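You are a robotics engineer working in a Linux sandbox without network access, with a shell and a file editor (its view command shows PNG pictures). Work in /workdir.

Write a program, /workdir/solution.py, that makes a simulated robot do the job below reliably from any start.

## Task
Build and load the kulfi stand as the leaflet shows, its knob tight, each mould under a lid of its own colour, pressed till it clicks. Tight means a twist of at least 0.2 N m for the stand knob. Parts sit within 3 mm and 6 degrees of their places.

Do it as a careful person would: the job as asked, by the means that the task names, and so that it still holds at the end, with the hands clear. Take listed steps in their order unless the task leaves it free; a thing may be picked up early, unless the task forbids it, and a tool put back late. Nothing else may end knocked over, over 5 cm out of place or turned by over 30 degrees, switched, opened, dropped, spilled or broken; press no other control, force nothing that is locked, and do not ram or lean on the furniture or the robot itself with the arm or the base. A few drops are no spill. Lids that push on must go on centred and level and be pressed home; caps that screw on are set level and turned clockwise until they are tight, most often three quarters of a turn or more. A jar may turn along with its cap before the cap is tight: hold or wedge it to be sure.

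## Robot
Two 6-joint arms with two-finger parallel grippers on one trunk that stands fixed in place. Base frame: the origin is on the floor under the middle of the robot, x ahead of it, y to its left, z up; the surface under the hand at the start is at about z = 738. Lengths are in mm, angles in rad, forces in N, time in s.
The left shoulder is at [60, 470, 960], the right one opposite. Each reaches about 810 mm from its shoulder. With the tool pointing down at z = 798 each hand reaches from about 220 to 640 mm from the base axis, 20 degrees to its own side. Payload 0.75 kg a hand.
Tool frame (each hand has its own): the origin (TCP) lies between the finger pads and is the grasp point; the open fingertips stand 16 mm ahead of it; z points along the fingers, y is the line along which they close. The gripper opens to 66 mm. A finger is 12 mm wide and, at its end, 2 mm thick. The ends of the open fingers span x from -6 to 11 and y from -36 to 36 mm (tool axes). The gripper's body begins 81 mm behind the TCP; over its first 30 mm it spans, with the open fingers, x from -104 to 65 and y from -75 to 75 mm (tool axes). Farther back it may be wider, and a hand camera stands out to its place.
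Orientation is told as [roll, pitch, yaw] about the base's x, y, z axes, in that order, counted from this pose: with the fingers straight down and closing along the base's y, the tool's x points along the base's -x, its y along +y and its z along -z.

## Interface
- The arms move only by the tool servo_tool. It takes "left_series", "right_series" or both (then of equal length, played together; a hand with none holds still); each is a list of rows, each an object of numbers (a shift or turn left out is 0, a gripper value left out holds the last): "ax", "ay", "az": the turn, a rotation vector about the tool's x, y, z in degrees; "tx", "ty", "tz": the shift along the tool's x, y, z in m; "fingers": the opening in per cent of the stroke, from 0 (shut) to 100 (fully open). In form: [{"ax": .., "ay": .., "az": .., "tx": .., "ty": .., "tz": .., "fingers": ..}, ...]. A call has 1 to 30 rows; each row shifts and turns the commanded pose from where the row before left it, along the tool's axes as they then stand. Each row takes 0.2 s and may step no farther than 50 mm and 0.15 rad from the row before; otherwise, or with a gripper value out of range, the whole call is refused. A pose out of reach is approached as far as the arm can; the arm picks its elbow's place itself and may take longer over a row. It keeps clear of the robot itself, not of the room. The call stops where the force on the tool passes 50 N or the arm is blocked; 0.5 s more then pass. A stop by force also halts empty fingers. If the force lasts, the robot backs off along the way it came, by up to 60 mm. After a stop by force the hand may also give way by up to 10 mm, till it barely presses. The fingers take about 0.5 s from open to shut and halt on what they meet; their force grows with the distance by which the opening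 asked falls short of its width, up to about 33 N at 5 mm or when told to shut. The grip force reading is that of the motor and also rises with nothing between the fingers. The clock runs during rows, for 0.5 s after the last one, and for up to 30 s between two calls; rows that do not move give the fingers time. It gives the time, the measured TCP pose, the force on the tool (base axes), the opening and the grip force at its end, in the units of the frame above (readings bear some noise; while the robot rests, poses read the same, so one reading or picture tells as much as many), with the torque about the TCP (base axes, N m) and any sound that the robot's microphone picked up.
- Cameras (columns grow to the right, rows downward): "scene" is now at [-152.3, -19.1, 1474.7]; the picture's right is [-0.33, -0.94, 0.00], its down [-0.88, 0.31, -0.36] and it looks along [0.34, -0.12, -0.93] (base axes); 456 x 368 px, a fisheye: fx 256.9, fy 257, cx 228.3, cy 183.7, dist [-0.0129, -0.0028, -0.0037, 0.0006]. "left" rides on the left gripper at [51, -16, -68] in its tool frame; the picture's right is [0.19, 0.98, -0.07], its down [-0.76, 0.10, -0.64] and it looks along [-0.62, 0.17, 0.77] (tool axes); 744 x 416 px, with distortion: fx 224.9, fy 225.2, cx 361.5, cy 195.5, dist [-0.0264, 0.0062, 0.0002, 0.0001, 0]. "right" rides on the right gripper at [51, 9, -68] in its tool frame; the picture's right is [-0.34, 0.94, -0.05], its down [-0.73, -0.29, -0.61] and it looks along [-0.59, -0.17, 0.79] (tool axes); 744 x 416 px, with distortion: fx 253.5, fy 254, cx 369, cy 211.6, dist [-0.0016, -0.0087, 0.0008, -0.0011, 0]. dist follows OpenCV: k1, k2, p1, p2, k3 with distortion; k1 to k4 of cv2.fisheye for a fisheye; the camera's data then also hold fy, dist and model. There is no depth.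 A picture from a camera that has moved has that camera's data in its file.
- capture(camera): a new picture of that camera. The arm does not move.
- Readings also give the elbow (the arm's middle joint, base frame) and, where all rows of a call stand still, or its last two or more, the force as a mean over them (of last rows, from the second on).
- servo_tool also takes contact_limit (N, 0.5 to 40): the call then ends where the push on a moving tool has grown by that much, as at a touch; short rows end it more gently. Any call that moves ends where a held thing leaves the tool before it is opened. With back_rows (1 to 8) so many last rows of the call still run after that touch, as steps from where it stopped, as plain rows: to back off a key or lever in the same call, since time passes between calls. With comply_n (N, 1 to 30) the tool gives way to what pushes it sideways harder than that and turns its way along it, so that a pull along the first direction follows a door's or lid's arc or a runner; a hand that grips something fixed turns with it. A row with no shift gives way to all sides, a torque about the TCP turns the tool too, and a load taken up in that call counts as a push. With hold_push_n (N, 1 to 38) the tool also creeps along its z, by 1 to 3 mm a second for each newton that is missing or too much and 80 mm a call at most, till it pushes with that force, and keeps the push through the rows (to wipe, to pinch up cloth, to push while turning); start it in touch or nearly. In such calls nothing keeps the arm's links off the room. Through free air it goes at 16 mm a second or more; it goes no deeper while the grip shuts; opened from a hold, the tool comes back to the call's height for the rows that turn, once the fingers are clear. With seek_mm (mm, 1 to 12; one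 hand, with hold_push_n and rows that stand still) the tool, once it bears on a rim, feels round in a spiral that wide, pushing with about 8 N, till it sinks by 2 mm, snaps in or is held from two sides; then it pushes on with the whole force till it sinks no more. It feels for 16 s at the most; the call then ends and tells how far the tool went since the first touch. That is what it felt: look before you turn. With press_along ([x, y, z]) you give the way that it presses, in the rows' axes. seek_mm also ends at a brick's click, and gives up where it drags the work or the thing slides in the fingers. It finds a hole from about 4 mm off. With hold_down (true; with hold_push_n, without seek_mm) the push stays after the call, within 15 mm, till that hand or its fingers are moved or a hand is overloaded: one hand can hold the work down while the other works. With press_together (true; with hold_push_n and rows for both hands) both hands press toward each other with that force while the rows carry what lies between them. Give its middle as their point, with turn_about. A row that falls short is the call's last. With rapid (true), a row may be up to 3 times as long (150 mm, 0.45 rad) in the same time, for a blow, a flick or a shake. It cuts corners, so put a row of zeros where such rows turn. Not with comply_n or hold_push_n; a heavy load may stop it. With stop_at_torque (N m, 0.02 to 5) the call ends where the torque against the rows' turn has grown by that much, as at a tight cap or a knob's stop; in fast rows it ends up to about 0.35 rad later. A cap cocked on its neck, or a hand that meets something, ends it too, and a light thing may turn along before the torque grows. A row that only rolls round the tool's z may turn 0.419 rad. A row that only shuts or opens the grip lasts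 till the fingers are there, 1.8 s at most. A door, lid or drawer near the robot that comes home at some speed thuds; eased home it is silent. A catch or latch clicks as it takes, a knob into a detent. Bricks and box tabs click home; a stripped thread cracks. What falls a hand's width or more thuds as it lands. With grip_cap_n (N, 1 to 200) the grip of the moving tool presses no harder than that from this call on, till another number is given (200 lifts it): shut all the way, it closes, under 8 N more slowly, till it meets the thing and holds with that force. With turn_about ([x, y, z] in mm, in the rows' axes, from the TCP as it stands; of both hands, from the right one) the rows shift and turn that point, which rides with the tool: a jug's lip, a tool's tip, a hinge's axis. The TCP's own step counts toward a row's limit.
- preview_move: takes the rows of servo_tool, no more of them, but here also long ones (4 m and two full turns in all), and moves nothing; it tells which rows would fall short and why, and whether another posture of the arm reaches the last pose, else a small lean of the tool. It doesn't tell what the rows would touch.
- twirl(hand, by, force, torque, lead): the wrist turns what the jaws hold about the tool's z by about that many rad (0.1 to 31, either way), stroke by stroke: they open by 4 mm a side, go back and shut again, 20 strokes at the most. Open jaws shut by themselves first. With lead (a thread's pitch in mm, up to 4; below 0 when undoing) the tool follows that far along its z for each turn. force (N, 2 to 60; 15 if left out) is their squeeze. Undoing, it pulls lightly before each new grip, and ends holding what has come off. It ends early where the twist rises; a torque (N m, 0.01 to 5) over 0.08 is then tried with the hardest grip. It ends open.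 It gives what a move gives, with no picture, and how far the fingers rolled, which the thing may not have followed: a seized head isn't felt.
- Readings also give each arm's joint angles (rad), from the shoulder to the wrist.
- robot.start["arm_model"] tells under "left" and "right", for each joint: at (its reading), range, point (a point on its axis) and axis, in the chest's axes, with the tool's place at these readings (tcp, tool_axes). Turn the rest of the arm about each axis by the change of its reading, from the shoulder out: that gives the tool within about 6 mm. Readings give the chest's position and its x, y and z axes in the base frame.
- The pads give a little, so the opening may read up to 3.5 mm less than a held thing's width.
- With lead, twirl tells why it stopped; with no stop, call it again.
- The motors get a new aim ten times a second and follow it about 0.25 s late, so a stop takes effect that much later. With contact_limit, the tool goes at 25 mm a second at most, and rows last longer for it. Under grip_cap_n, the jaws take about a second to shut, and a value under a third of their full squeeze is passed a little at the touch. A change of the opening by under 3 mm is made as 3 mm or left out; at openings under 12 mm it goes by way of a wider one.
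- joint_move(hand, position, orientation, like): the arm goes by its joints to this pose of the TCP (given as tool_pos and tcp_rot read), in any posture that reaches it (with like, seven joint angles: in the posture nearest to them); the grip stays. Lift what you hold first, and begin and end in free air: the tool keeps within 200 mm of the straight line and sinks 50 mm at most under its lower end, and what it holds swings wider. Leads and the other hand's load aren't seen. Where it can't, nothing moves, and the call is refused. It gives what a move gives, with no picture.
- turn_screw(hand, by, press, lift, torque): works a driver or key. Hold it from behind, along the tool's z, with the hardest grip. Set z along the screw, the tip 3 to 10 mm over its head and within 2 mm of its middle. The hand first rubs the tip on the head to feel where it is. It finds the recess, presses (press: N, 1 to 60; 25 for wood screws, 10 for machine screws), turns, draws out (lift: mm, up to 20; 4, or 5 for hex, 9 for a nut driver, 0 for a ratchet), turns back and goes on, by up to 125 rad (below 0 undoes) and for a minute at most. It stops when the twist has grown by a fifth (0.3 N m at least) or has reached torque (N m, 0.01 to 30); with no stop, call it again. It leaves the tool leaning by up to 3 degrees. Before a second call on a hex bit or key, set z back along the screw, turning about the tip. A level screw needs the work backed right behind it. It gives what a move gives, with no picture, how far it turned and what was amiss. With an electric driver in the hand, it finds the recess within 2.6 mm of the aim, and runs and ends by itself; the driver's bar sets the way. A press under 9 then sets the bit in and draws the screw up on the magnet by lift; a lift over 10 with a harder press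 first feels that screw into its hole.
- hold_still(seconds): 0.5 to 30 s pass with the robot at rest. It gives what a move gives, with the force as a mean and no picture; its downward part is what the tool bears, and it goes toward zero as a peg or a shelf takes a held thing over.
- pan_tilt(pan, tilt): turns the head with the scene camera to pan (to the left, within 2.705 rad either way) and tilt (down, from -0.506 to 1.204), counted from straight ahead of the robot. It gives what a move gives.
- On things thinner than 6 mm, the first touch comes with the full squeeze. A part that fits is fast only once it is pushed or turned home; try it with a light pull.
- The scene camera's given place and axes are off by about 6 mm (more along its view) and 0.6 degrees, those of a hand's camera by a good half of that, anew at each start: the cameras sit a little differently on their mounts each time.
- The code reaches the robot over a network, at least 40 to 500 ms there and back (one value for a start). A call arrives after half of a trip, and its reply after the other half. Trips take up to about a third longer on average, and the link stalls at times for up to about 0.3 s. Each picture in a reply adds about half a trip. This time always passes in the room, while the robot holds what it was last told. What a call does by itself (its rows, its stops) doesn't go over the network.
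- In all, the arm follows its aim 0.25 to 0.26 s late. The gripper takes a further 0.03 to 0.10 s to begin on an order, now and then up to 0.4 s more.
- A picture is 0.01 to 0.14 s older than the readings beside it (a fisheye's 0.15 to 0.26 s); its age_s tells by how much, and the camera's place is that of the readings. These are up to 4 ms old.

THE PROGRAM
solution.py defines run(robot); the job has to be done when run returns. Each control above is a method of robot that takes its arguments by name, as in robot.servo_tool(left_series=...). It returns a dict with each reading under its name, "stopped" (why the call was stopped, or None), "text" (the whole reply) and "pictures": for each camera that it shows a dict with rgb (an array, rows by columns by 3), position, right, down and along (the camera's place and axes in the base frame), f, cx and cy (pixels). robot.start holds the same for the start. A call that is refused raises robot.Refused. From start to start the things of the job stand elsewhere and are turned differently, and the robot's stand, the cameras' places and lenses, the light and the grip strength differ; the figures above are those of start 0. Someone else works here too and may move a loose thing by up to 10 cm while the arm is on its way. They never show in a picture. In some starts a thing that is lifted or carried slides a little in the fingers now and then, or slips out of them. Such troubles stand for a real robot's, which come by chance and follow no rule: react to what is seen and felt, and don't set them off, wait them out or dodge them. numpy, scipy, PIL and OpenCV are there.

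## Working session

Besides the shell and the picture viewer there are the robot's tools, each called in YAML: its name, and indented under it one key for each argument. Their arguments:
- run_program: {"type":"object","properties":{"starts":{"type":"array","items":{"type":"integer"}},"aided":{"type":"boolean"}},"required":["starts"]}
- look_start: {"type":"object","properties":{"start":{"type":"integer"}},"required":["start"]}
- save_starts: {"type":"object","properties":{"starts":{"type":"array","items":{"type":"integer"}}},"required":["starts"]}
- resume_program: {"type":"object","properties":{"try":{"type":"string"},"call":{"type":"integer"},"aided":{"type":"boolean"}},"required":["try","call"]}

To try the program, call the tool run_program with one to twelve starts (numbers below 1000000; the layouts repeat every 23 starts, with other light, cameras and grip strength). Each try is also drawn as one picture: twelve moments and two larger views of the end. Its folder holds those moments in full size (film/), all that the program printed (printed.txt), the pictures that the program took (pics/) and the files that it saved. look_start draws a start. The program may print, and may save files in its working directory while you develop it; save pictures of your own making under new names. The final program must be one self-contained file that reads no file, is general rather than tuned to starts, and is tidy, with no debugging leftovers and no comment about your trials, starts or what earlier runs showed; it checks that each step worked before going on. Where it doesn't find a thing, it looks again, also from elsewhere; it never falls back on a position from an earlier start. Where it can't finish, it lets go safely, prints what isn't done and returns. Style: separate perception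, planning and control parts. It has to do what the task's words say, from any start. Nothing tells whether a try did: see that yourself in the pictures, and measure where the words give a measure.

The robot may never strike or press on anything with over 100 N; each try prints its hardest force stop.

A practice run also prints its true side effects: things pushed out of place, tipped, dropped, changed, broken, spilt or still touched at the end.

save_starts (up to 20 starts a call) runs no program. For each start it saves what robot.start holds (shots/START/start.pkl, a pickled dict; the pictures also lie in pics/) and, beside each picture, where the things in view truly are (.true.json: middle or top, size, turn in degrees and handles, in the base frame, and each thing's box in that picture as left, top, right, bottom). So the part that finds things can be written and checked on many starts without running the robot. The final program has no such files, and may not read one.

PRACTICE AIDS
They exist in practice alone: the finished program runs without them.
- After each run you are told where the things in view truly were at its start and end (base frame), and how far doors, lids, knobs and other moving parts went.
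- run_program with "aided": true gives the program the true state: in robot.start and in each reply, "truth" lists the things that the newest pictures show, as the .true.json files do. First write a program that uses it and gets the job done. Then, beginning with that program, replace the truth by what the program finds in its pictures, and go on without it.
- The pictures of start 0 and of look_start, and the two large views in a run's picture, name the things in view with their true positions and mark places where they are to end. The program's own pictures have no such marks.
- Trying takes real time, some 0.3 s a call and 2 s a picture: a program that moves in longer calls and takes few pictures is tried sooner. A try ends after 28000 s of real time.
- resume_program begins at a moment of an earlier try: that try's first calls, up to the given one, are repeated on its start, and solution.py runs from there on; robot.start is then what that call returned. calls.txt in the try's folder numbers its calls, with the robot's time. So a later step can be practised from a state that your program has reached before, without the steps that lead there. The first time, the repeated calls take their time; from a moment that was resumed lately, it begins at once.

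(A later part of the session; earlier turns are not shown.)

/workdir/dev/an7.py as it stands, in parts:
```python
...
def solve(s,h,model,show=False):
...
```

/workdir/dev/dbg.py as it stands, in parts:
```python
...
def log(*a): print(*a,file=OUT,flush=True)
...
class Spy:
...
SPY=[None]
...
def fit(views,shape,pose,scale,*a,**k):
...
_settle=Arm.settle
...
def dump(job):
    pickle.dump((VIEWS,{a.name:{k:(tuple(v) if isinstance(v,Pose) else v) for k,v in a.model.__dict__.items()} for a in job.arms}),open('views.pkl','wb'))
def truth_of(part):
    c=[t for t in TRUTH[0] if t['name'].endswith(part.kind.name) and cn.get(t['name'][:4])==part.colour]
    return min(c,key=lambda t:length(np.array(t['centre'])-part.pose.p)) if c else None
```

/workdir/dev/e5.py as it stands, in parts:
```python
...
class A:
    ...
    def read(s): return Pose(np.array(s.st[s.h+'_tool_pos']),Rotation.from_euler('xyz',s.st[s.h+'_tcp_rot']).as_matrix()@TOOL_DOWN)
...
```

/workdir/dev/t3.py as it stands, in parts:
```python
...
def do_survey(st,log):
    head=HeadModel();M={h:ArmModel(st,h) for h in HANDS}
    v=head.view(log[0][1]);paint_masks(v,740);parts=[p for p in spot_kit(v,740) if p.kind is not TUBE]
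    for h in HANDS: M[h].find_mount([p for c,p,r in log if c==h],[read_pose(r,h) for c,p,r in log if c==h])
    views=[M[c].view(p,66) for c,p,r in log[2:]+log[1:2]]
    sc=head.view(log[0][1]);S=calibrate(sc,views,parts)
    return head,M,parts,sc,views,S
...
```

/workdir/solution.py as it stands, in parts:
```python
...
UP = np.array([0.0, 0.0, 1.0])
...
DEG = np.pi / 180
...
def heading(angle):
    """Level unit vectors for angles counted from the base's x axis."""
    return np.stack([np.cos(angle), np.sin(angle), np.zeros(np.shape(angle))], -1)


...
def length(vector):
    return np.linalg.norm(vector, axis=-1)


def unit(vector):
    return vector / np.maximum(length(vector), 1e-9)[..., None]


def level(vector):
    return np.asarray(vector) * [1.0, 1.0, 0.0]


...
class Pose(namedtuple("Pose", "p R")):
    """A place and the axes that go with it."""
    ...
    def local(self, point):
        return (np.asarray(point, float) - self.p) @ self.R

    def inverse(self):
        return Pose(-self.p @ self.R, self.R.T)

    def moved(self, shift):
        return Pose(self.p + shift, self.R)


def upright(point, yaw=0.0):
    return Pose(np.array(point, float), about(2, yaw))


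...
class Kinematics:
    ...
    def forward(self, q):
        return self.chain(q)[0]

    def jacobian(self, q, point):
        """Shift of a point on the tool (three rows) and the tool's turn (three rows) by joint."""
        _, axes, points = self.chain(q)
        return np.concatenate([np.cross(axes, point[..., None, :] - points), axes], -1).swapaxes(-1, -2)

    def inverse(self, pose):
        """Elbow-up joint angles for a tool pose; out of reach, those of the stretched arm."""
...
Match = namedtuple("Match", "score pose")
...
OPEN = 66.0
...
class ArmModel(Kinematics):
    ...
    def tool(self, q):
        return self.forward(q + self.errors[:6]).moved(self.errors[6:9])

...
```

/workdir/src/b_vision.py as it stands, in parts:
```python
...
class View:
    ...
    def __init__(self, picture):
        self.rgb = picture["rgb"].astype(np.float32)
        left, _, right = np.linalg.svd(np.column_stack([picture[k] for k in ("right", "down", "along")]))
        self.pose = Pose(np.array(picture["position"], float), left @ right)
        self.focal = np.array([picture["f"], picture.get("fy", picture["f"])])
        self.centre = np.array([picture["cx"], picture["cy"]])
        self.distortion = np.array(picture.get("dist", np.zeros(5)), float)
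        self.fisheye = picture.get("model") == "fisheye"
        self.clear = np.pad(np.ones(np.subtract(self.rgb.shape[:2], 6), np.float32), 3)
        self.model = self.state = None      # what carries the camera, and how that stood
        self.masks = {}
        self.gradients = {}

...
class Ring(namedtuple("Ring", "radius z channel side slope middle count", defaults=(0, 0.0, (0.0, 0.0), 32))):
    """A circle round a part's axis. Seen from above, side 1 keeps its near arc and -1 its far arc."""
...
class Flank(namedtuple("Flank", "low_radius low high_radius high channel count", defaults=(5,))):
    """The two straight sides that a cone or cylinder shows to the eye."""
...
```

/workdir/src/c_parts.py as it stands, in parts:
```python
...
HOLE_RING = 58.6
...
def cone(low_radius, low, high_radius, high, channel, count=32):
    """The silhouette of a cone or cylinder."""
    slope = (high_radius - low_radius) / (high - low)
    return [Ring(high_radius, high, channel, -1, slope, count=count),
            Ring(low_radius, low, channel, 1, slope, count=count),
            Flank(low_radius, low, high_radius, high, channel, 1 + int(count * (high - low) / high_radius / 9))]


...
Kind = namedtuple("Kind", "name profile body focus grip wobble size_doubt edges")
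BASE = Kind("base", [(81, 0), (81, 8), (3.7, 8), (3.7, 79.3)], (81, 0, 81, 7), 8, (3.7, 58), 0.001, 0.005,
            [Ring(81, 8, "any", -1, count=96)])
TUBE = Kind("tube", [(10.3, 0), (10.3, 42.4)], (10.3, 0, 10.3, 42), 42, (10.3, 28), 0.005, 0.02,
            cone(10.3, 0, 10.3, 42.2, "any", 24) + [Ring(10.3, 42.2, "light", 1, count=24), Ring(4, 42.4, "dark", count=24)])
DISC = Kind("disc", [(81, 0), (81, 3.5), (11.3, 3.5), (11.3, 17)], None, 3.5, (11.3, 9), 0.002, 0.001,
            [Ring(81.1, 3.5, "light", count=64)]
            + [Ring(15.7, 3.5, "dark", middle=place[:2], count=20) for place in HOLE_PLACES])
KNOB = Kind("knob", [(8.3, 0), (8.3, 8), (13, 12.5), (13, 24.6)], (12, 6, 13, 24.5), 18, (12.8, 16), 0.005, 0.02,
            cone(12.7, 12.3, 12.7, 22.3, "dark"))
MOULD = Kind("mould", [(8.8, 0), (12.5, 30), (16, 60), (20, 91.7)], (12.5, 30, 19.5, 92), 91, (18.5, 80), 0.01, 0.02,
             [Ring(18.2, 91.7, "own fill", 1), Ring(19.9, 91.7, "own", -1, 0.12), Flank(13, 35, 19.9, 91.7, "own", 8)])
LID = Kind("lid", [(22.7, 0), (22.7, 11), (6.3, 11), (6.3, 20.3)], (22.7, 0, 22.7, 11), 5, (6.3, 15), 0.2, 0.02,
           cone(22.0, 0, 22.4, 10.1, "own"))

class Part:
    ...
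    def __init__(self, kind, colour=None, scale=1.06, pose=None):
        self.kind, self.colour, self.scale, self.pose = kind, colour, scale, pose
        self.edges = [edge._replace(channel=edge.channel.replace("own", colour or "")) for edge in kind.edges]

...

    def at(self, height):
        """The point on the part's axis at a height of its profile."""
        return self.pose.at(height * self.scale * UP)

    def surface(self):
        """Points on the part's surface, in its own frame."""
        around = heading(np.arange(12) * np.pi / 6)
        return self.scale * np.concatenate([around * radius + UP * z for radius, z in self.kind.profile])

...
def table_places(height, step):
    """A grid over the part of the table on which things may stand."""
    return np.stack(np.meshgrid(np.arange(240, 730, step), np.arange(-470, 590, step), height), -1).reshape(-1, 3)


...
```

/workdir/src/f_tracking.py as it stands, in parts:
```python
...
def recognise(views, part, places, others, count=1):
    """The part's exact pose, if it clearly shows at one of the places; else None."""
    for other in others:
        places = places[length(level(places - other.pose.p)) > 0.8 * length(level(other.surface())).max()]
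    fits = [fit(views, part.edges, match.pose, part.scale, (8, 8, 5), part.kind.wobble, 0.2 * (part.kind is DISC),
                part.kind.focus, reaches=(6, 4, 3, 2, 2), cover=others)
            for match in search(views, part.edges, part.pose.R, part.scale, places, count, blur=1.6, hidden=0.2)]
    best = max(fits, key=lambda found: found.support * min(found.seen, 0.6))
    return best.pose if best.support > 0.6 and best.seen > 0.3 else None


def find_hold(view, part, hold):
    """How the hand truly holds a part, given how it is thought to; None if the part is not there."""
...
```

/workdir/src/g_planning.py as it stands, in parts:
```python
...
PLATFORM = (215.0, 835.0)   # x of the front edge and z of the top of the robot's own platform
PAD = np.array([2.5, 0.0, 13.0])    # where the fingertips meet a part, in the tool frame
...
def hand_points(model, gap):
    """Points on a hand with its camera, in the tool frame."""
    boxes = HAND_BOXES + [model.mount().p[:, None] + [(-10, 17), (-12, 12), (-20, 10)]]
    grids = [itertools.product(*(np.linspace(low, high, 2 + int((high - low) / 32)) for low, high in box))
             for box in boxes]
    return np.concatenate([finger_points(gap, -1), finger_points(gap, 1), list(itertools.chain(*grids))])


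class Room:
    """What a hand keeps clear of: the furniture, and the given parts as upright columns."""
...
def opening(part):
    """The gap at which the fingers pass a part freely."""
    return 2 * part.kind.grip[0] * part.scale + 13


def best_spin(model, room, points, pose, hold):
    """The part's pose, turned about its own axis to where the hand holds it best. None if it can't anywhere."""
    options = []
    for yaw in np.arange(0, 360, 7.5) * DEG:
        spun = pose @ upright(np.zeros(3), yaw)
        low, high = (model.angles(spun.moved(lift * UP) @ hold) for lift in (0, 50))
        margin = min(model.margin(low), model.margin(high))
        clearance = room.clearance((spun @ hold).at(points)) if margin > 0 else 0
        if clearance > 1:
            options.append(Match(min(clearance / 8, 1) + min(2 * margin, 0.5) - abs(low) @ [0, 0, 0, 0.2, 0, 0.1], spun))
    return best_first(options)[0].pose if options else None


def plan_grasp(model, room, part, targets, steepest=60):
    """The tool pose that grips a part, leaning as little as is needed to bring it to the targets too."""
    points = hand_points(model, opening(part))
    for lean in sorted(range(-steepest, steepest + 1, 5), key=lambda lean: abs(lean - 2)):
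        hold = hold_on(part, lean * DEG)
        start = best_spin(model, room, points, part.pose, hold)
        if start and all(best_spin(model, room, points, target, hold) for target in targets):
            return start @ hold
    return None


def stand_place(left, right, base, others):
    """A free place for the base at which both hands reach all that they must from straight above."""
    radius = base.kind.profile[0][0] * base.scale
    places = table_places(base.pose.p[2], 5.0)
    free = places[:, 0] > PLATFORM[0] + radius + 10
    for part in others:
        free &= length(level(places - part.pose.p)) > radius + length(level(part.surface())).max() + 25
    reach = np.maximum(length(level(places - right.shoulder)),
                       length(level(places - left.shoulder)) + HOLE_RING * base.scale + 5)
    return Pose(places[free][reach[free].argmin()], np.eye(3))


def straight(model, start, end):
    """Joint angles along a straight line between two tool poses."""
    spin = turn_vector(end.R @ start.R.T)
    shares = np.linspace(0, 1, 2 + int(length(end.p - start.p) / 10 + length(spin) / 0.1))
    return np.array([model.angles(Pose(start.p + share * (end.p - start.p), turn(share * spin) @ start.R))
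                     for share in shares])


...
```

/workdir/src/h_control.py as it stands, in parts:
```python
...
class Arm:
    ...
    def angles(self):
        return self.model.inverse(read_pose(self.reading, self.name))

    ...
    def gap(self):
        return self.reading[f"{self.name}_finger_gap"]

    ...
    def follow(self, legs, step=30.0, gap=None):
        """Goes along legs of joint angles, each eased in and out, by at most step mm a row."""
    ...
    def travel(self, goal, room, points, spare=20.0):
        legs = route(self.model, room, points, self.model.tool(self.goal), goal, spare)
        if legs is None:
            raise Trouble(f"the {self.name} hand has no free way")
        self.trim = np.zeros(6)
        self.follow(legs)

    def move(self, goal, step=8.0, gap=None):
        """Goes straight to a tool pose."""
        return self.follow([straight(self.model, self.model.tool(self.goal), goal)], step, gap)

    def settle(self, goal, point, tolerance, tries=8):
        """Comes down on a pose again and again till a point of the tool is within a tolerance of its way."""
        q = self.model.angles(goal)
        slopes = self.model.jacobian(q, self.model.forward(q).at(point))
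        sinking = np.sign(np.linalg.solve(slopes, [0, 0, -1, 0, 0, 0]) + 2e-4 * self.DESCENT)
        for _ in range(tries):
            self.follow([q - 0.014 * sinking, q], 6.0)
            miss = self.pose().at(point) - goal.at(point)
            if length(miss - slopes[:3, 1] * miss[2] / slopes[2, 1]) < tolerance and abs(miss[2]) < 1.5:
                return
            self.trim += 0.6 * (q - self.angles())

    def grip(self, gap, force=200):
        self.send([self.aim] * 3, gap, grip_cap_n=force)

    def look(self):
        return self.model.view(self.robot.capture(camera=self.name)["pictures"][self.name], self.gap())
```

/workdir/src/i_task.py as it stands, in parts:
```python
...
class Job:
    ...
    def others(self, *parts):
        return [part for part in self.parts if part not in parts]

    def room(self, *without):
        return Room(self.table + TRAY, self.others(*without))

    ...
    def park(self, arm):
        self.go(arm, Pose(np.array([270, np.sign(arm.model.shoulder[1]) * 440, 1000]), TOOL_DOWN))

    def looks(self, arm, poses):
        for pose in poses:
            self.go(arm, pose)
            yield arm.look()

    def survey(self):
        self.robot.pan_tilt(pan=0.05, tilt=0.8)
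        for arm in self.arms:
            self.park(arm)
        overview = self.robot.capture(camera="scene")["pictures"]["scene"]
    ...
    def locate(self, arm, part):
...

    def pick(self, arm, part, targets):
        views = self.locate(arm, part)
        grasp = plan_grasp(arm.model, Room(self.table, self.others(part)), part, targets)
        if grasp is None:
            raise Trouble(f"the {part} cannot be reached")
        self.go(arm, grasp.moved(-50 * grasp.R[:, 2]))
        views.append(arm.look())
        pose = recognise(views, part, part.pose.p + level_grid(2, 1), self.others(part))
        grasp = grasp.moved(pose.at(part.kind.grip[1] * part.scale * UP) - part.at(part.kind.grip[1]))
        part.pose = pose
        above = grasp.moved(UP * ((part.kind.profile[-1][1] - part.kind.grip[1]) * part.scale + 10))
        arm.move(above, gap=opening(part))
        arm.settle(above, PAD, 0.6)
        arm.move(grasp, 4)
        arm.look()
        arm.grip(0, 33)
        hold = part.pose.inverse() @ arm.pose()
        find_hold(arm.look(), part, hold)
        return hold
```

```bash
cd /workdir; python - <<'E'
f='src/c_parts.py';s=open(f).read()
s=s.replace('cone(12.7, 12.3, 12.7, 22.3, "dark")','cone(13.0, 12.1, 13.1, 22.2, "dark")').replace('cone(22.0, 0, 22.4, 10.1, "own")','cone(22.3, 0, 22.6, 10.0, "own")')
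s=s.replace('Ring(18.2, 91.7, "own fill", 1), Ring(19.9, 91.7, "own", -1, 0.12), Flank(13, 35, 19.9, 91.7, "own", 8)','Ring(18.5, 91.7, "own fill", 1), Ring(20.1, 91.7, "own", -1, 0.12), Flank(13.3, 35, 20.3, 91.7, "own", 8)')
s=s.replace('Ring(81.1, 3.5,','Ring(81, 3.5,')
open(f,'w').write(s)
E
cd dev; python t9.py 012_start9 012_start12; sed -i 's/paint_masks(v,740);//' t3.py;  OMP_NUM_THREADS=1 python t4.py v | awk '{print substr($0,1,150)}'
```

```text
base 0 (81, 8, 'any', -1) 368 med 0.03 mad 0.22 dr,dz [ 0.03 -0.03] [-0.07 -0.36  0.35]
disc 0 (81, 3.5, 'light', 0) 331 med 0.05 mad 0.21 dr,dz [0.01 0.05] [-0.05 -0.05  0.14]
disc 1 (15.7, 3.5, 'dark', 0) 684 med 0.02 mad 0.27 dr,dz [ 0.03 -0.12] [ 0.09 -0.11 -0.08]
knob 0 (13.1, 22.2, 'dark', -1) 116 med 0.15 mad 0.17 dr,dz [0.13 0.1 ] [ 0.31  0.22 -0.25]
knob 1 (13.0, 12.1, 'dark', 1) 103 med 0.30 mad 0.51 dr,dz [0.21 0.01] [-0.05  0.15  0.43]
knob 2 (13.0, 12.1, 13.1, 22.2) 43 med -0.14 mad 0.27 dr,dz [-0.08  0.  ] [-0.11  0.    0.04]
lid 0 (22.6, 10.0, '', -1) 160 med -0.09 mad 0.18 dr,dz [-0.07 -0.01] [-0.08 -0.02  0.02]
lid 1 (22.3, 0, '', 1) 125 med -0.10 mad 0.27 dr,dz [-0.11 -0.05] [-0.02 -0.13 -0.18]
lid 2 (22.3, 0, 22.6, 10.0) 39 med 0.14 mad 0.28 dr,dz [ 0.12 -0.  ] [ 0.16 -0.   -0.07]
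mould 0 (18.5, 91.7, ' fill', 1) 79 med -0.21 mad 0.30 dr,dz [-0.04  0.28] [-0.18  0.49  0.33]
mould 1 (20.1, 91.7, '', -1) 143 med -0.08 mad 0.21 dr,dz [-0.08  0.05] [-0.06  0.07 -0.04]
mould 2 (13.3, 35, 20.3, 91.7) 135 med 0.35 mad 0.34 dr,dz [ 0.23 -0.03] [ 0.31 -0.04 -0.11]
tube 0 (10.3, 42.2, 'any', -1) 82 med -0.00 mad 0.20 dr,dz [ 0.05 -0.09] [ 0.11 -0.05 -0.09]
tube 1 (10.3, 0, 'any', 1) 110 med 0.01 mad 0.32 dr,dz [-0.16 -0.25] [-0.25 -0.22  0.13]
tube 2 (10.3, 0, 10.3, 42.2) 180 med 0.11 mad 0.19 dr,dz [0.08 0.  ] [-0.22  0.    0.39]
tube 3 (10.3, 42.2, 'light', 1) 63 med 0.39 mad 0.32 dr,dz [ 0.25 -0.03] [0.08 0.07 0.27]
tube 4 (4, 42.4, 'dark', 0) 169 med -0.05 mad 0.23 dr,dz [-0.03  0.13] [ 0.21  0.19 -0.28]
3 u 1.078/1.076 err [1.12 0.94 5.86] res 0.3 0.4 0.4 0.5 0.4 0.5 0.4 0.6 0.7 0.2 0.2 0.3 0.3 0.3 0.2 0.3 0.3 0.9 lidtilt 13
4 u 1.018/1.017 err [0.73 1.13 0.86] res 0.3 0.3 0.5 0.5 0.5 0.4 0.3 0.3 0.5 0.2 0.3 0.3 0.3 0.3 0.4 0.4 0.3 0.5 lidtilt 1
6 u 1.070/1.073 err [1.02 1.02 1.76] res 0.3 0.3 0.4 0.3 0.4 0.4 0.3 0.2 0.4 0.2 0.3 0.1 0.3 0.3 0.2 0.2 0.3 0.3 lidtilt 8
8 u 1.047/1.048 err [0.94 1.28 1.28] res 0.3 0.3 0.4 0.3 0.3 0.4 0.3 0.3 0.4 0.2 0.2 0.2 0.2 0.2 0.2 0.3 0.2 0.4 lidtilt 4
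9 u 0.982/0.983 err [0.43 0.69 1.42] res 0.3 0.3 0.4 0.3 0.4 0.4 0.4 0.3 0.3 0.2 0.2 0.1 0.1 0.2 0.1 0.2 0.2 0.4 lidtilt 6
12 u 1.127/1.131 err [0.62 1.42 1.62] res 0.3 0.2 0.4 0.4 0.4 0.4 0.3 0.3 0.3 0.2 0.2 0.2 0.3 0.3 0.3 0.2 0.4 0.6 lidtilt 2
14 u 1.089/1.088 err [0.95 0.94 3.48] res 0.3 0.3 0.3 0.4 0.5 0.3 0.3 0.3 0.6 0.2 0.3 0.2 0.4 0.2 0.2 0.5 0.3 0.5 lidtilt 5
15 u 0.993/0.993 err [0.55 0.51 1.35] res 0.3 0.4 0.5 0.5 0.6 0.4 0.4 0.3 0.5 0.2 0.3 0.2 0.3 0.3 0.2 0.3 0.3 0.6 lidtilt 7
17 u 1.109/1.113 err [0.98 0.57 1.39] res 0.3 0.3 0.6 0.4 0.4 0.3 0.3 0.4 0.2 0.3 0.3 0.3 0.3 0.3 0.3 0.3 0.5 lidtilt 1
19 u 1.061/1.060 err [0.76 1.61 2.14] res 0.3 0.3 0.4 0.3 0.4 0.3 0.3 0.3 0.4 0.2 0.3 0.2 0.3 0.3 0.3 0.4 0.3 0.7 lidtilt 8
21 u 1.054/1.051 err [0.47 0.9  1.12] res 0.3 0.3 0.4 0.3 0.3 0.3 0.3 0.3 0.3 0.3 0.2 0.2 0.3 0.4 0.2 0.5 0.2 0.4 lidtilt 3
23 u 0.998/0.999 err [0.89 2.59 3.68] res 0.3 0.3 0.3 0.3 0.3 0.3 0.3 0.3 0.5 0.2 0.4 0.2 0.2 0.1 0.2 0.3 0.2 0.6 lidtilt 10
disc [-0.18  0.15  0.6 ] [0.25 0.53 1.26]
mould [ 0.16  0.19 -0.86] [0.43 0.38 0.63]
lid [-0.19 -0.31  0.46] [0.41 0.45 0.98]
base [ 0.14 -0.14  1.3 ] [0.33 0.56 0.7 ]
knob [0.04 0.39 0.96] [0.47 0.9  1.34]
[[-4.04  1.31 -0.03 12.39 -6.86  2.22  0.39  0.76  0.09  0.17  0.18 -0.14 -2.54 -1.06  0.06]
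 [ 1.42  1.87 -1.85 -5.68 -3.26 -0.63  0.8   1.7   0.46 -0.14  0.07 -0.08 -2.62 -1.67 -0.02]]
base 81.0 8.0 far 4572 med -0.05 mad 0.22 dr,dz [-0.02 -0.11]
disc 15.7 3.5 far 4978 med -0.16 mad 0.20 dr,dz [-0.04 -0.27]
disc 15.7 3.5 near 4385 med -0.09 mad 0.19 dr,dz [-0.04  0.09]
disc 81.0 3.5 far 3243 med 0.15 mad 0.20 dr,dz [0.13 0.08]
disc 81.0 3.5 near 1453 med 0.22 mad 0.22 dr,dz [ 0.12 -0.23]
green lid 0 0 flank 439 med -0.21 mad 0.29 dr,dz [-0.2   0.25]
green lid 22.3 0.0 near 1441 med -0.51 mad 0.33 dr,dz [-0.7  -0.03]
green lid 22.6 10.0 far 1971 med -0.29 mad 0.22 dr,dz [-0.29 -0.1 ]
green mould 0 50 flank 988 med -0.13 mad 0.36 dr,dz [0.02 0.36]
green mould 0 75 flank 778 med 0.15 mad 0.37 dr,dz [0.29 0.05]
green mould 0 100 flank 259 med 0.00 mad 0.30 dr,dz [ 0.02 -0.15]
green mould 18.5 91.7 near 1992 med -0.17 mad 0.25 dr,dz [-0.27  0.01]
green mould 20.1 91.7 far 2175 med -0.36 mad 0.33 dr,dz [-0.34 -0.05]
knob 0 25 flank 239 med 0.23 mad 0.32 dr,dz [ 0.15 -0.12]
knob 13.0 12.1 near 419 med 0.46 mad 0.42 dr,dz [-0.07 -1.34]
knob 13.1 22.2 far 689 med 0.29 mad 0.35 dr,dz [0.02 0.47]
pink lid 0 0 flank 587 med -0.01 mad 0.26 dr,dz [-0.02  0.45]
pink lid 22.3 0.0 near 1753 med -0.41 mad 0.36 dr,dz [-0.6 -0.2]
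pink lid 22.6 10.0 far 2704 med -0.23 mad 0.22 dr,dz [-0.18 -0.17]
pink mould 0 50 flank 1025 med -0.09 mad 0.32 dr,dz [0.07 0.31]
pink mould 0 75 flank 893 med 0.26 mad 0.33 dr,dz [0.4  0.06]
pink mould 0 100 flank 309 med 0.02 mad 0.29 dr,dz [ 0.01 -0.05]
pink mould 18.5 91.7 near 2343 med -0.08 mad 0.28 dr,dz [-0.19  0.02]
pink mould 20.1 91.7 far 2593 med -0.26 mad 0.32 dr,dz [-0.48  0.15]
yellow lid 0 0 flank 507 med -0.14 mad 0.38 dr,dz [-0.14 -1.29]
yellow lid 22.3 0.0 near 1467 med -0.62 mad 0.50 dr,dz [-0.53  0.38]
yellow lid 22.6 10.0 far 2459 med -0.47 mad 0.28 dr,dz [-0.23 -0.61]
yellow mould 0 50 flank 1180 med 0.02 mad 0.28 dr,dz [0.08 0.21]
yellow mould 0 75 flank 862 med 0.53 mad 0.31 dr,dz [ 0.54 -0.07]
yellow mould 0 100 flank 287 med 0.14 mad 0.33 dr,dz [ 0.12 -0.18]
yellow mould 18.5 91.7 near 2000 med -0.15 mad 0.40 dr,dz [0.13 0.48]
yellow mould 20.1 91.7 far 2634 med -0.23 mad 0.29 dr,dz [-0.16 -0.15]
yellow mould 20.1 91.7 near 219 med 0.05 mad 0.28 dr,dz [ 0.01 -0.29]
```

```bash
cd /workdir; sed -i 's/self.centre = np.array(\[picture\["cx"\], picture\["cy"\]\])/self.centre = np.array([picture["cx"], picture["cy"]]) - 0.5/' src/b_vision.py; cd dev; OMP_NUM_THREADS=1 python t4.py | tail -7; python t3.py 3
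```

```text
disc [-0.15  0.05  0.69] [0.22 0.5  1.28]
mould [ 0.19  0.22 -0.86] [0.4  0.36 0.61]
lid [-0.21 -0.29  0.4 ] [0.41 0.46 1.  ]
base [ 0.17 -0.17  1.33] [0.33 0.52 0.67]
knob [-0.08  0.26  1.11] [0.46 0.93 1.44]
[[-4.47  0.82 -0.31 12.56 -6.53  2.56  0.43  0.66 -0.43  0.17  0.04 -0.15 -1.5   0.33  0.08]
 [ 1.01  1.81 -1.56 -5.39 -3.5  -0.34  0.62  1.4   0.43 -0.15 -0.06 -0.05 -2.34  0.49 -0.01]]
3 15s u 1.079/1.076 tilt [0. 0.] err [0.99 0.92 5.82] n 15 9 10 8 7 8 8 6 3 1 1 2 1 2 2 6 5 2 res 0.85 lidtilt 13
disc [-0.17 -0.11  0.6 ]
yellow mould [ 0.19  0.64 -1.3 ]
yellow mould [ 0.68  0.06 -1.68]
pink mould [ 0.06  0.83 -1.19]
pink mould [ 0.52  0.09 -1.48]
green mould [ 0.99  0.74 -2.  ]
green mould [ 0.65  0.34 -0.83]
yellow lid [-0.36 -0.1  -0.11]
yellow lid [0. 0. 0.]
pink lid [-0.71 -0.25 -0.34]
pink lid [-0.67 -0.47  0.2 ]
green lid [-0.43 -0.92  5.82]
green lid [-0.31 -0.09 -0.67]
base [-0.11 -0.35  1.84]
knob [-0.33 -0.42  1.14]
[ 0.14 -1.16 10.27  2.87 15.8  -2.28  2.38  1.73 -0.84  0.27 -0.21 -0.05 -2.96 -2.54 -0.07] [-1.34 -0.73 -2.94]
[-9.44 -6.25 13.56 30.77  7.4  -1.19  2.32  0.25 -0.93 -0.07  0.05 -0.14 -1.97 -2.   -0.03] [ 1.62 -0.04 -2.57]
```

View /workdir/v/a.png

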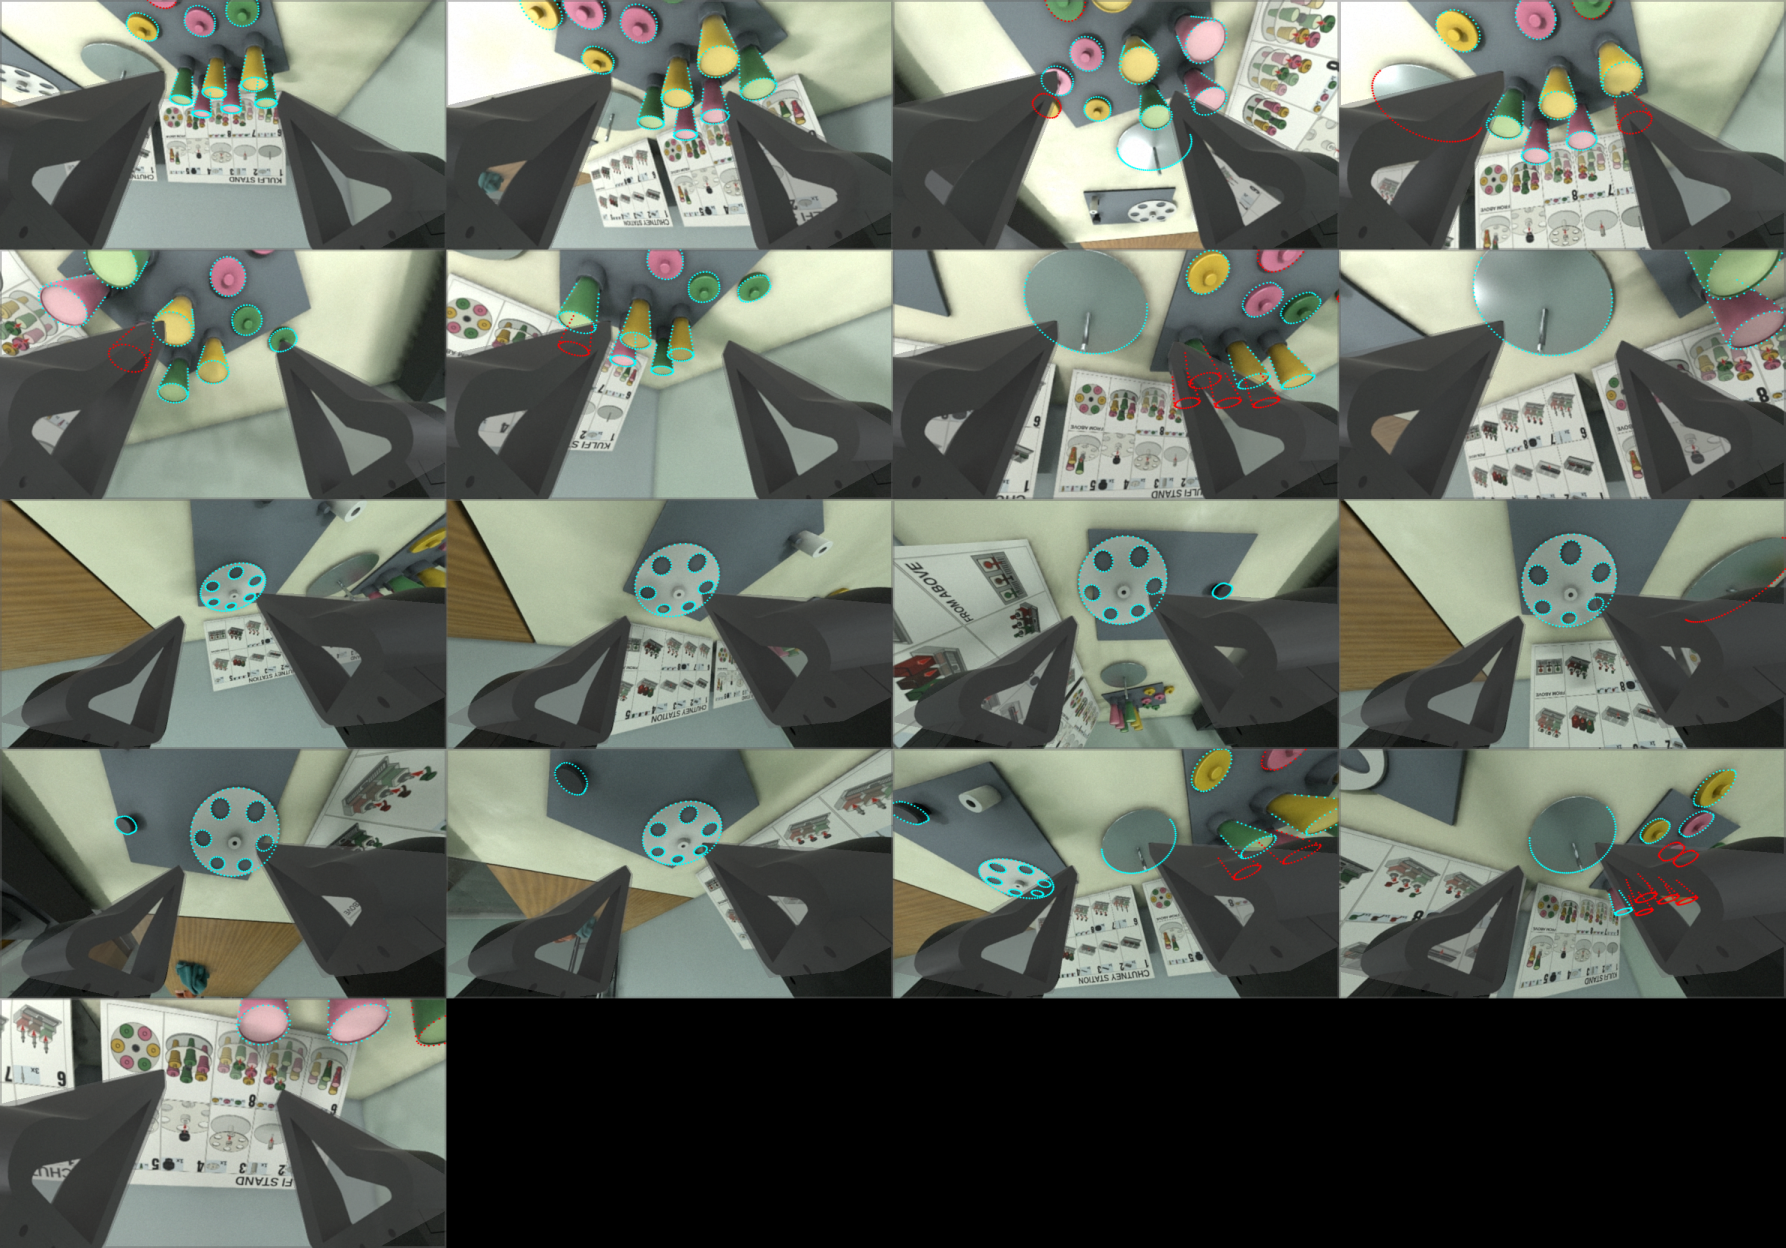

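```bash
cd /workdir; python - <<'E'
f='src/c_parts.py';s=open(f).read()
s=s.replace('[(81, 0), (81, 8), (3.7, 8), (3.7, 79.3)], (81, 0, 81, 7), 8,','[(81, 0), (81, 9), (3.7, 9), (3.7, 79.3)], (81, 0, 81, 7), 9,').replace('Ring(81, 8, "any"','Ring(81, 8.8, "any"')
s=s.replace('Ring(18.5, 91.7, "own fill", 1), Ring(20.1, 91.7, "own", -1, 0.12), Flank(13.3, 35, 20.3, 91.7, "own", 8)','Ring(18.4, 91.3, "own fill", 1), Ring(20, 91.2, "own", -1, 0.12), Flank(13.4, 35, 20.3, 91, "own", 8)').replace('cone(22.3, 0, 22.6, 10.0, "own")','cone(22.2, 0, 22.5, 10.2, "own")')
s=s.replace('''        self.edges = [edge''','''        self.edges = [edge''').replace('''    def at(self, height):''','''    @property
    def height(self):
        return self.kind.profile[-1][1] * self.scale

    @property
    def radius(self):
        return max(self.kind.profile)[0] * self.scale

    def at(self, height):''')
open(f,'w').write(s)

f='src/f_tracking.py';s=open(f).read()
s=s.replace('length(level(other.surface())).max()','other.radius');open(f,'w').write(s)

f='src/g_planning.py';s=open(f).read()
s=s.replace('def best_spin(model, room, points, pose, hold):','def best_spin(model, room, points, pose, hold, pull=(0, 0, 0)):')
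s=s.replace('''            options.append(Match(min(clearance / 8, 1) + min(2 * margin, 0.5) - abs(low) @ [0, 0, 0, 0.2, 0, 0.1], spun))''','''            ease = min(clearance / 8, 1) + min(2 * margin, 0.5) - 0.2 * abs(low[3]) - 0.1 * abs(low[5])
            options.append(Match(ease - abs(spun.R[:, 0] @ pull), spun))''')
s=s.replace('targets, steepest=60):','targets, steepest=60, pull=(0, 0, 0)):').replace('start = best_spin(model, room, points, part.pose, hold)','start = best_spin(model, room, points, part.pose, hold, pull)')
old=s[s.index('def stand_place'):s.index('def straight')]
s=s.replace(old,'''def stand_place(left, right, base, others):
    """A place to which the base can slide, and where both hands reach it from straight above."""
    places = table_places(base.pose.p[2], 5.0)
    ways = places - base.pose.p
    free = places[:, 0] > PLATFORM[0] + base.radius + 15
    for part in others:
        beside = level(part.pose.p - base.pose.p)
        nearest = ways * np.clip(ways @ beside / (length(ways) ** 2 + 1e-9), 0, 1)[:, None]
        free &= length(beside - nearest) > min(base.radius + part.radius + 20, length(beside) - 2)
    reach = np.maximum(length(level(places - right.shoulder)),
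                       length(level(places - left.shoulder)) + HOLE_RING * base.scale + 5)
    return upright(places[free][reach[free].argmin()])


''');open(f,'w').write(s)

f='src/h_control.py';s=open(f).read()
old=s[s.index('    def settle'):s.index('    def grip')]
s=s.replace(old,'''    def dip(self, q, depth):
        """Joint angles that take the tool lower by the shoulder alone, which is the truest way."""
        return q + np.eye(6)[1] * depth / length(level(self.model.forward(q).p - self.model.shoulder))

    def settle(self, goal, point, tolerance, above=0.0, tries=8):
        """Hovers where a dip leads a point of the tool to its goal. The joints stick a little
        differently each time, so the arm comes in anew till the point is within the tolerance."""
        q = self.dip(self.model.angles(goal), -above)
        slopes = self.model.jacobian(q, self.model.forward(q).at(point))
        sinking = np.sign(np.linalg.solve(slopes, [0, 0, -1, 0, 0, 0]) + 2e-4 * self.DESCENT)
        sinking[1] = 1
        for _ in range(tries):
            self.follow([q - 0.014 * sinking, q], 6.0)
            miss = self.pose().at(point) - self.model.tool(q).at(point)
            if length(miss - slopes[:3, 1] * miss[2] / slopes[2, 1]) < tolerance and abs(miss[2]) < 1.5:
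                return
            self.trim += 0.6 * (q - self.angles())

    def sink(self, depth):
        return self.follow([self.dip(self.goal, depth)], 3.0)

''');open(f,'w').write(s)

f='src/i_task.py';s=open(f).read()
s=s.replace('def pick(self, arm, part, targets):','def pick(self, arm, part, targets, **wishes):').replace('part, targets)\n        if grasp is None','part, targets, **wishes)\n        if grasp is None')
s=s.replace('''        arm.look()
        arm.grip(0, 33)
        hold = part.pose.inverse() @ arm.pose()
        find_hold(arm.look(), part, hold)
        return hold
''','''        arm.grip(0, 33)
        return part.pose.inverse() @ arm.pose()

    def let_go(self, arm, part):
        arm.grip(opening(part))
        arm.move(arm.model.tool(arm.goal).moved(45 * UP))
        arm.grip(OPEN)

    def bring_base(self):
        base = self.part(BASE)
        place = stand_place(self.left.model, self.right.model, base, self.others(base))
        arm = min(self.arms, key=lambda arm: length(arm.model.shoulder - base.pose.p))
        hold = self.pick(arm, base, [place], pull=unit(place.p - base.pose.p))
        grasp = aim = arm.model.tool(arm.goal)
        for _ in range(4):
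            missing = level(place.p - arm.pose().at(PAD))
            log('drag', missing, arm.gap(), (arm.angles() - arm.goal) * 1e3, 'z', arm.pose().at(PAD)[2] - grasp.at(PAD)[2])
            if length(missing) < 4:
                break
            aim = aim.moved(missing)
            arm.move(aim, 12)
        arm.move(grasp.moved(level(arm.pose().at(PAD) - grasp.at(PAD))))
        base.pose = base.pose.moved(level(arm.pose().at(PAD) - base.pose.p))
        self.let_go(arm, base)
        self.park(arm)
        self.locate(self.right, base)

    def carry(self, arm, part, hold, pose, above):
        hand = hand_points(arm.model, opening(part))
        pose = best_spin(arm.model, Room(self.table, self.others(part)), hand, pose, hold)
        arm.travel(pose.moved(above * UP) @ hold, self.room(part), np.vstack([hand, hold.local(part.surface())]), 12)
        return pose
''');open(f,'w').write(s)
E
cat > dev/e8.py <<'E'
def pecks(job,arm,part,hold,entry,N=14,R=1.6):
    rng=np.random.default_rng(1);foot=hold.local(np.zeros(3));good=[]
    for k in range(N):
        off=heading(k*2.4)*R*np.sqrt(k/N)
        _settle(arm,entry.moved(off)@hold,foot,.8,4.5,3)
        q=arm.angles();J=arm.model.jacobian(q,arm.model.forward(q).at(foot))[:3,1]
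        m=arm.pose().at(foot)-entry.p;m0=m-J*m[2]/J[2]
        arm.sink(m[2]+4.5);m1=arm.pose().at(foot)-entry.p
        log('peck',part,'aim',off@entry.R,'est',m0@entry.R,'after',m1@entry.R,'lag',((arm.angles()-arm.goal)*1e3).round())
        if m1[2]<-2.8: good.append(m0)
        arm.sink(-9)
    return np.mean(good,0) if good else np.zeros(3)
def run(robot):
    job=Job(Spy(robot))
    try:
        job.survey();log('surveyed',time.time()-T0)
        job.robot.capture(camera='scene');t=truth_of(job.part(TUBE));job.part(TUBE).pose=upright(t['centre'][:2]+[t['foot_top_z'][0]])
        job.bring_base();base=job.part(BASE);arm=job.right;z=9
        for part in (job.part(TUBE),job.part(DISC)):
            log('==',part,SPY[0].n)
            entry=upright(base.at(79.3))
            hold=job.pick(arm,part,[entry]);home=arm.model.tool(arm.goal);log('gap',arm.gap(),'lean',np.arccos(-home.R[2,2])/DEG,'q',arm.goal)
            entry=job.carry(arm,part,hold,entry,15)
            v=arm.look();hold=find_hold(v,part,hold);part.pose=v.model.tool(v.state)@hold.inverse()
            f=fit([v],base.edges,base.pose,base.scale,(3,3,.2),cover=job.others(base))
            off=pecks(job,arm,part,hold,entry);foot=hold.local(np.zeros(3))
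            find_hold(arm.look(),part,hold)
            for _ in range(5):
                arm.settle(entry.moved(off)@hold,foot,.35,4.5);arm.sink(9)
                if arm.pose().at(foot)[2]<entry.p[2]-2.8: break
                arm.sink(-9)
            seat=Pose(base.at(z)+off,entry.R);arm.move(seat.moved(-3*UP)@hold,4);log('seated',arm.pose().at(foot)-seat.p,(arm.angles()-arm.goal)*1e3)
            part.pose=seat;job.let_go(arm,part);z+=part.kind.profile[-1][1]
            fit([arm.look()],part.edges,part.pose,part.scale,(3,3,3))
    except Exception: log(traceback.format_exc())
    dump(job)
E
./mk.sh dev/dbg.py dev/e8.py; python -m py_compile solution.py
```

```text
(no output)
```

run_program:
  starts: [9,12]
  aided: true

```text
start 9: the program ran to its end; ended at 675 s after 232 calls; force stops 0; side effects: none; picture: runs/013_start9/film.png
truly, at the start (base frame, mm): kulfi stand base middle [470.0, 22.0, 786.0], turned -99.0 degrees; spacer tube middle [438.0, -325.0, 775.0], turned -62.0 degrees; mould holder disc middle [553.0, -266.0, 763.0], turned 160.0 degrees; pistachio kulfi mould middle [634.0, 346.0, 799.0], turned 69.0 degrees; mango kulfi mould middle [559.0, 287.0, 799.0], turned -170.0 degrees; rose kulfi mould middle [613.0, 208.0, 799.0], turned -102.0 degrees; pistachio kulfi mould middle [549.0, 218.0, 799.0], turned -121.0 degrees; mango kulfi mould middle [570.0, 355.0, 799.0], turned 100.0 degrees; rose kulfi mould middle [623.0, 277.0, 799.0], turned 146.0 degrees; stand knob middle [379.0, -231.0, 766.0], turned -69.0 degrees; green mould lid middle [399.0, 376.0, 761.0], turned 144.0 degrees; yellow mould lid middle [494.0, 229.0, 764.0], turned 14.0 degrees; pink mould lid middle [490.0, 287.0, 764.0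], turned 22.0 degrees; green mould lid middle [496.0, 357.0, 764.0], turned -115.0 degrees; yellow mould lid middle [405.0, 180.0, 761.0], turned -25.0 degrees; pink mould lid middle [429.0, 304.0, 764.0], turned -1.0 degrees
truly, at the end (base frame, mm): kulfi stand base middle [309.0, 36.0, 786.0], turned -94.0 degrees; spacer tube middle [309.0, 36.0, 777.0], turned -15.0 degrees; mould holder disc middle [309.0, 37.0, 806.0], turned -152.0 degrees; pistachio kulfi mould middle [634.0, 346.0, 799.0], turned 69.0 degrees; mango kulfi mould middle [559.0, 287.0, 799.0], turned -170.0 degrees; rose kulfi mould middle [613.0, 208.0, 799.0], turned -102.0 degrees; pistachio kulfi mould middle [549.0, 218.0, 799.0], turned -121.0 degrees; mango kulfi mould middle [570.0, 355.0, 799.0], turned 100.0 degrees; rose kulfi mould middle [623.0, 277.0, 799.0], turned 146.0 degrees; stand knob middle [379.0, -231.0, 766.0], turned -69.0 degrees; green mould lid middle [399.0, 376.0, 761.0], turned 144.0 degrees; yellow mould lid middle [494.0, 229.0, 764.0], turned 14.0 degrees; pink mould lid middle [490.0, 287.0, 764.0], turned 22.0 degrees; green mould lid middle [496.0, 357.0, 764.0], turned -115.0 degrees; yellow mould lid middle [405.0, 180.0, 761.0], turned -25.0 degrees; pink mould lid middle [429.0, 304.0, 764.0], turned -1.0 degrees

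start 12: the program ran to its end; ended at 595 s after 192 calls; force stops 0; side effects: none; picture: runs/013_start12/film.png
truly, at the start (base frame, mm): kulfi stand base middle [480.0, 103.0, 793.0], turned -61.0 degrees; spacer tube middle [458.0, -117.0, 780.0], turned 38.0 degrees; mould holder disc middle [628.0, -136.0, 766.0], turned 5.0 degrees; pistachio kulfi mould middle [635.0, 443.0, 808.0], turned 114.0 degrees; rose kulfi mould middle [621.0, 284.0, 808.0], turned -41.0 degrees; mango kulfi mould middle [554.0, 370.0, 808.0], turned 95.0 degrees; pistachio kulfi mould middle [547.0, 290.0, 808.0], turned -34.0 degrees; rose kulfi mould middle [628.0, 364.0, 808.0], turned 58.0 degrees; mango kulfi mould middle [561.0, 450.0, 808.0], turned 129.0 degrees; stand knob middle [441.0, -178.0, 770.0], turned -148.0 degrees; green mould lid middle [408.0, 512.0, 766.0], turned -1.0 degrees; pink mould lid middle [488.0, 378.0, 768.0], turned -51.0 degrees; yellow mould lid middle [470.0, 309.0, 768.0], turned 147.0 degrees; green mould lid middle [496.0, 446.0, 768.0], turned -103.0 degrees; pink mould lid middle [412.0, 369.0, 768.0], turned -75.0 degrees; yellow mould lid middle [400.0, 293.0, 768.0], turned -168.0 degrees
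truly, at the end (base frame, mm): kulfi stand base middle [319.0, 36.0, 793.0], turned -55.0 degrees; spacer tube middle [318.0, 35.0, 782.0], turned 57.0 degrees; mould holder disc middle [569.0, -152.0, 766.0], turned 5.0 degrees; pistachio kulfi mould middle [635.0, 443.0, 808.0], turned 114.0 degrees; rose kulfi mould middle [621.0, 284.0, 808.0], turned -41.0 degrees; mango kulfi mould middle [554.0, 370.0, 808.0], turned 95.0 degrees; pistachio kulfi mould middle [547.0, 290.0, 808.0], turned -34.0 degrees; rose kulfi mould middle [628.0, 364.0, 808.0], turned 58.0 degrees; mango kulfi mould middle [561.0, 450.0, 808.0], turned 129.0 degrees; stand knob middle [441.0, -178.0, 770.0], turned -148.0 degrees; green mould lid middle [408.0, 512.0, 766.0], turned -1.0 degrees; pink mould lid middle [488.0, 378.0, 768.0], turned -51.0 degrees; yellow mould lid middle [470.0, 309.0, 768.0], turned 147.0 degrees; green mould lid middle [496.0, 446.0, 768.0], turned -103.0 degrees; pink mould lid middle [412.0, 369.0, 768.0], turned -75.0 degrees; yellow mould lid middle [400.0, 293.0, 768.0], turned -168.0 degrees
```

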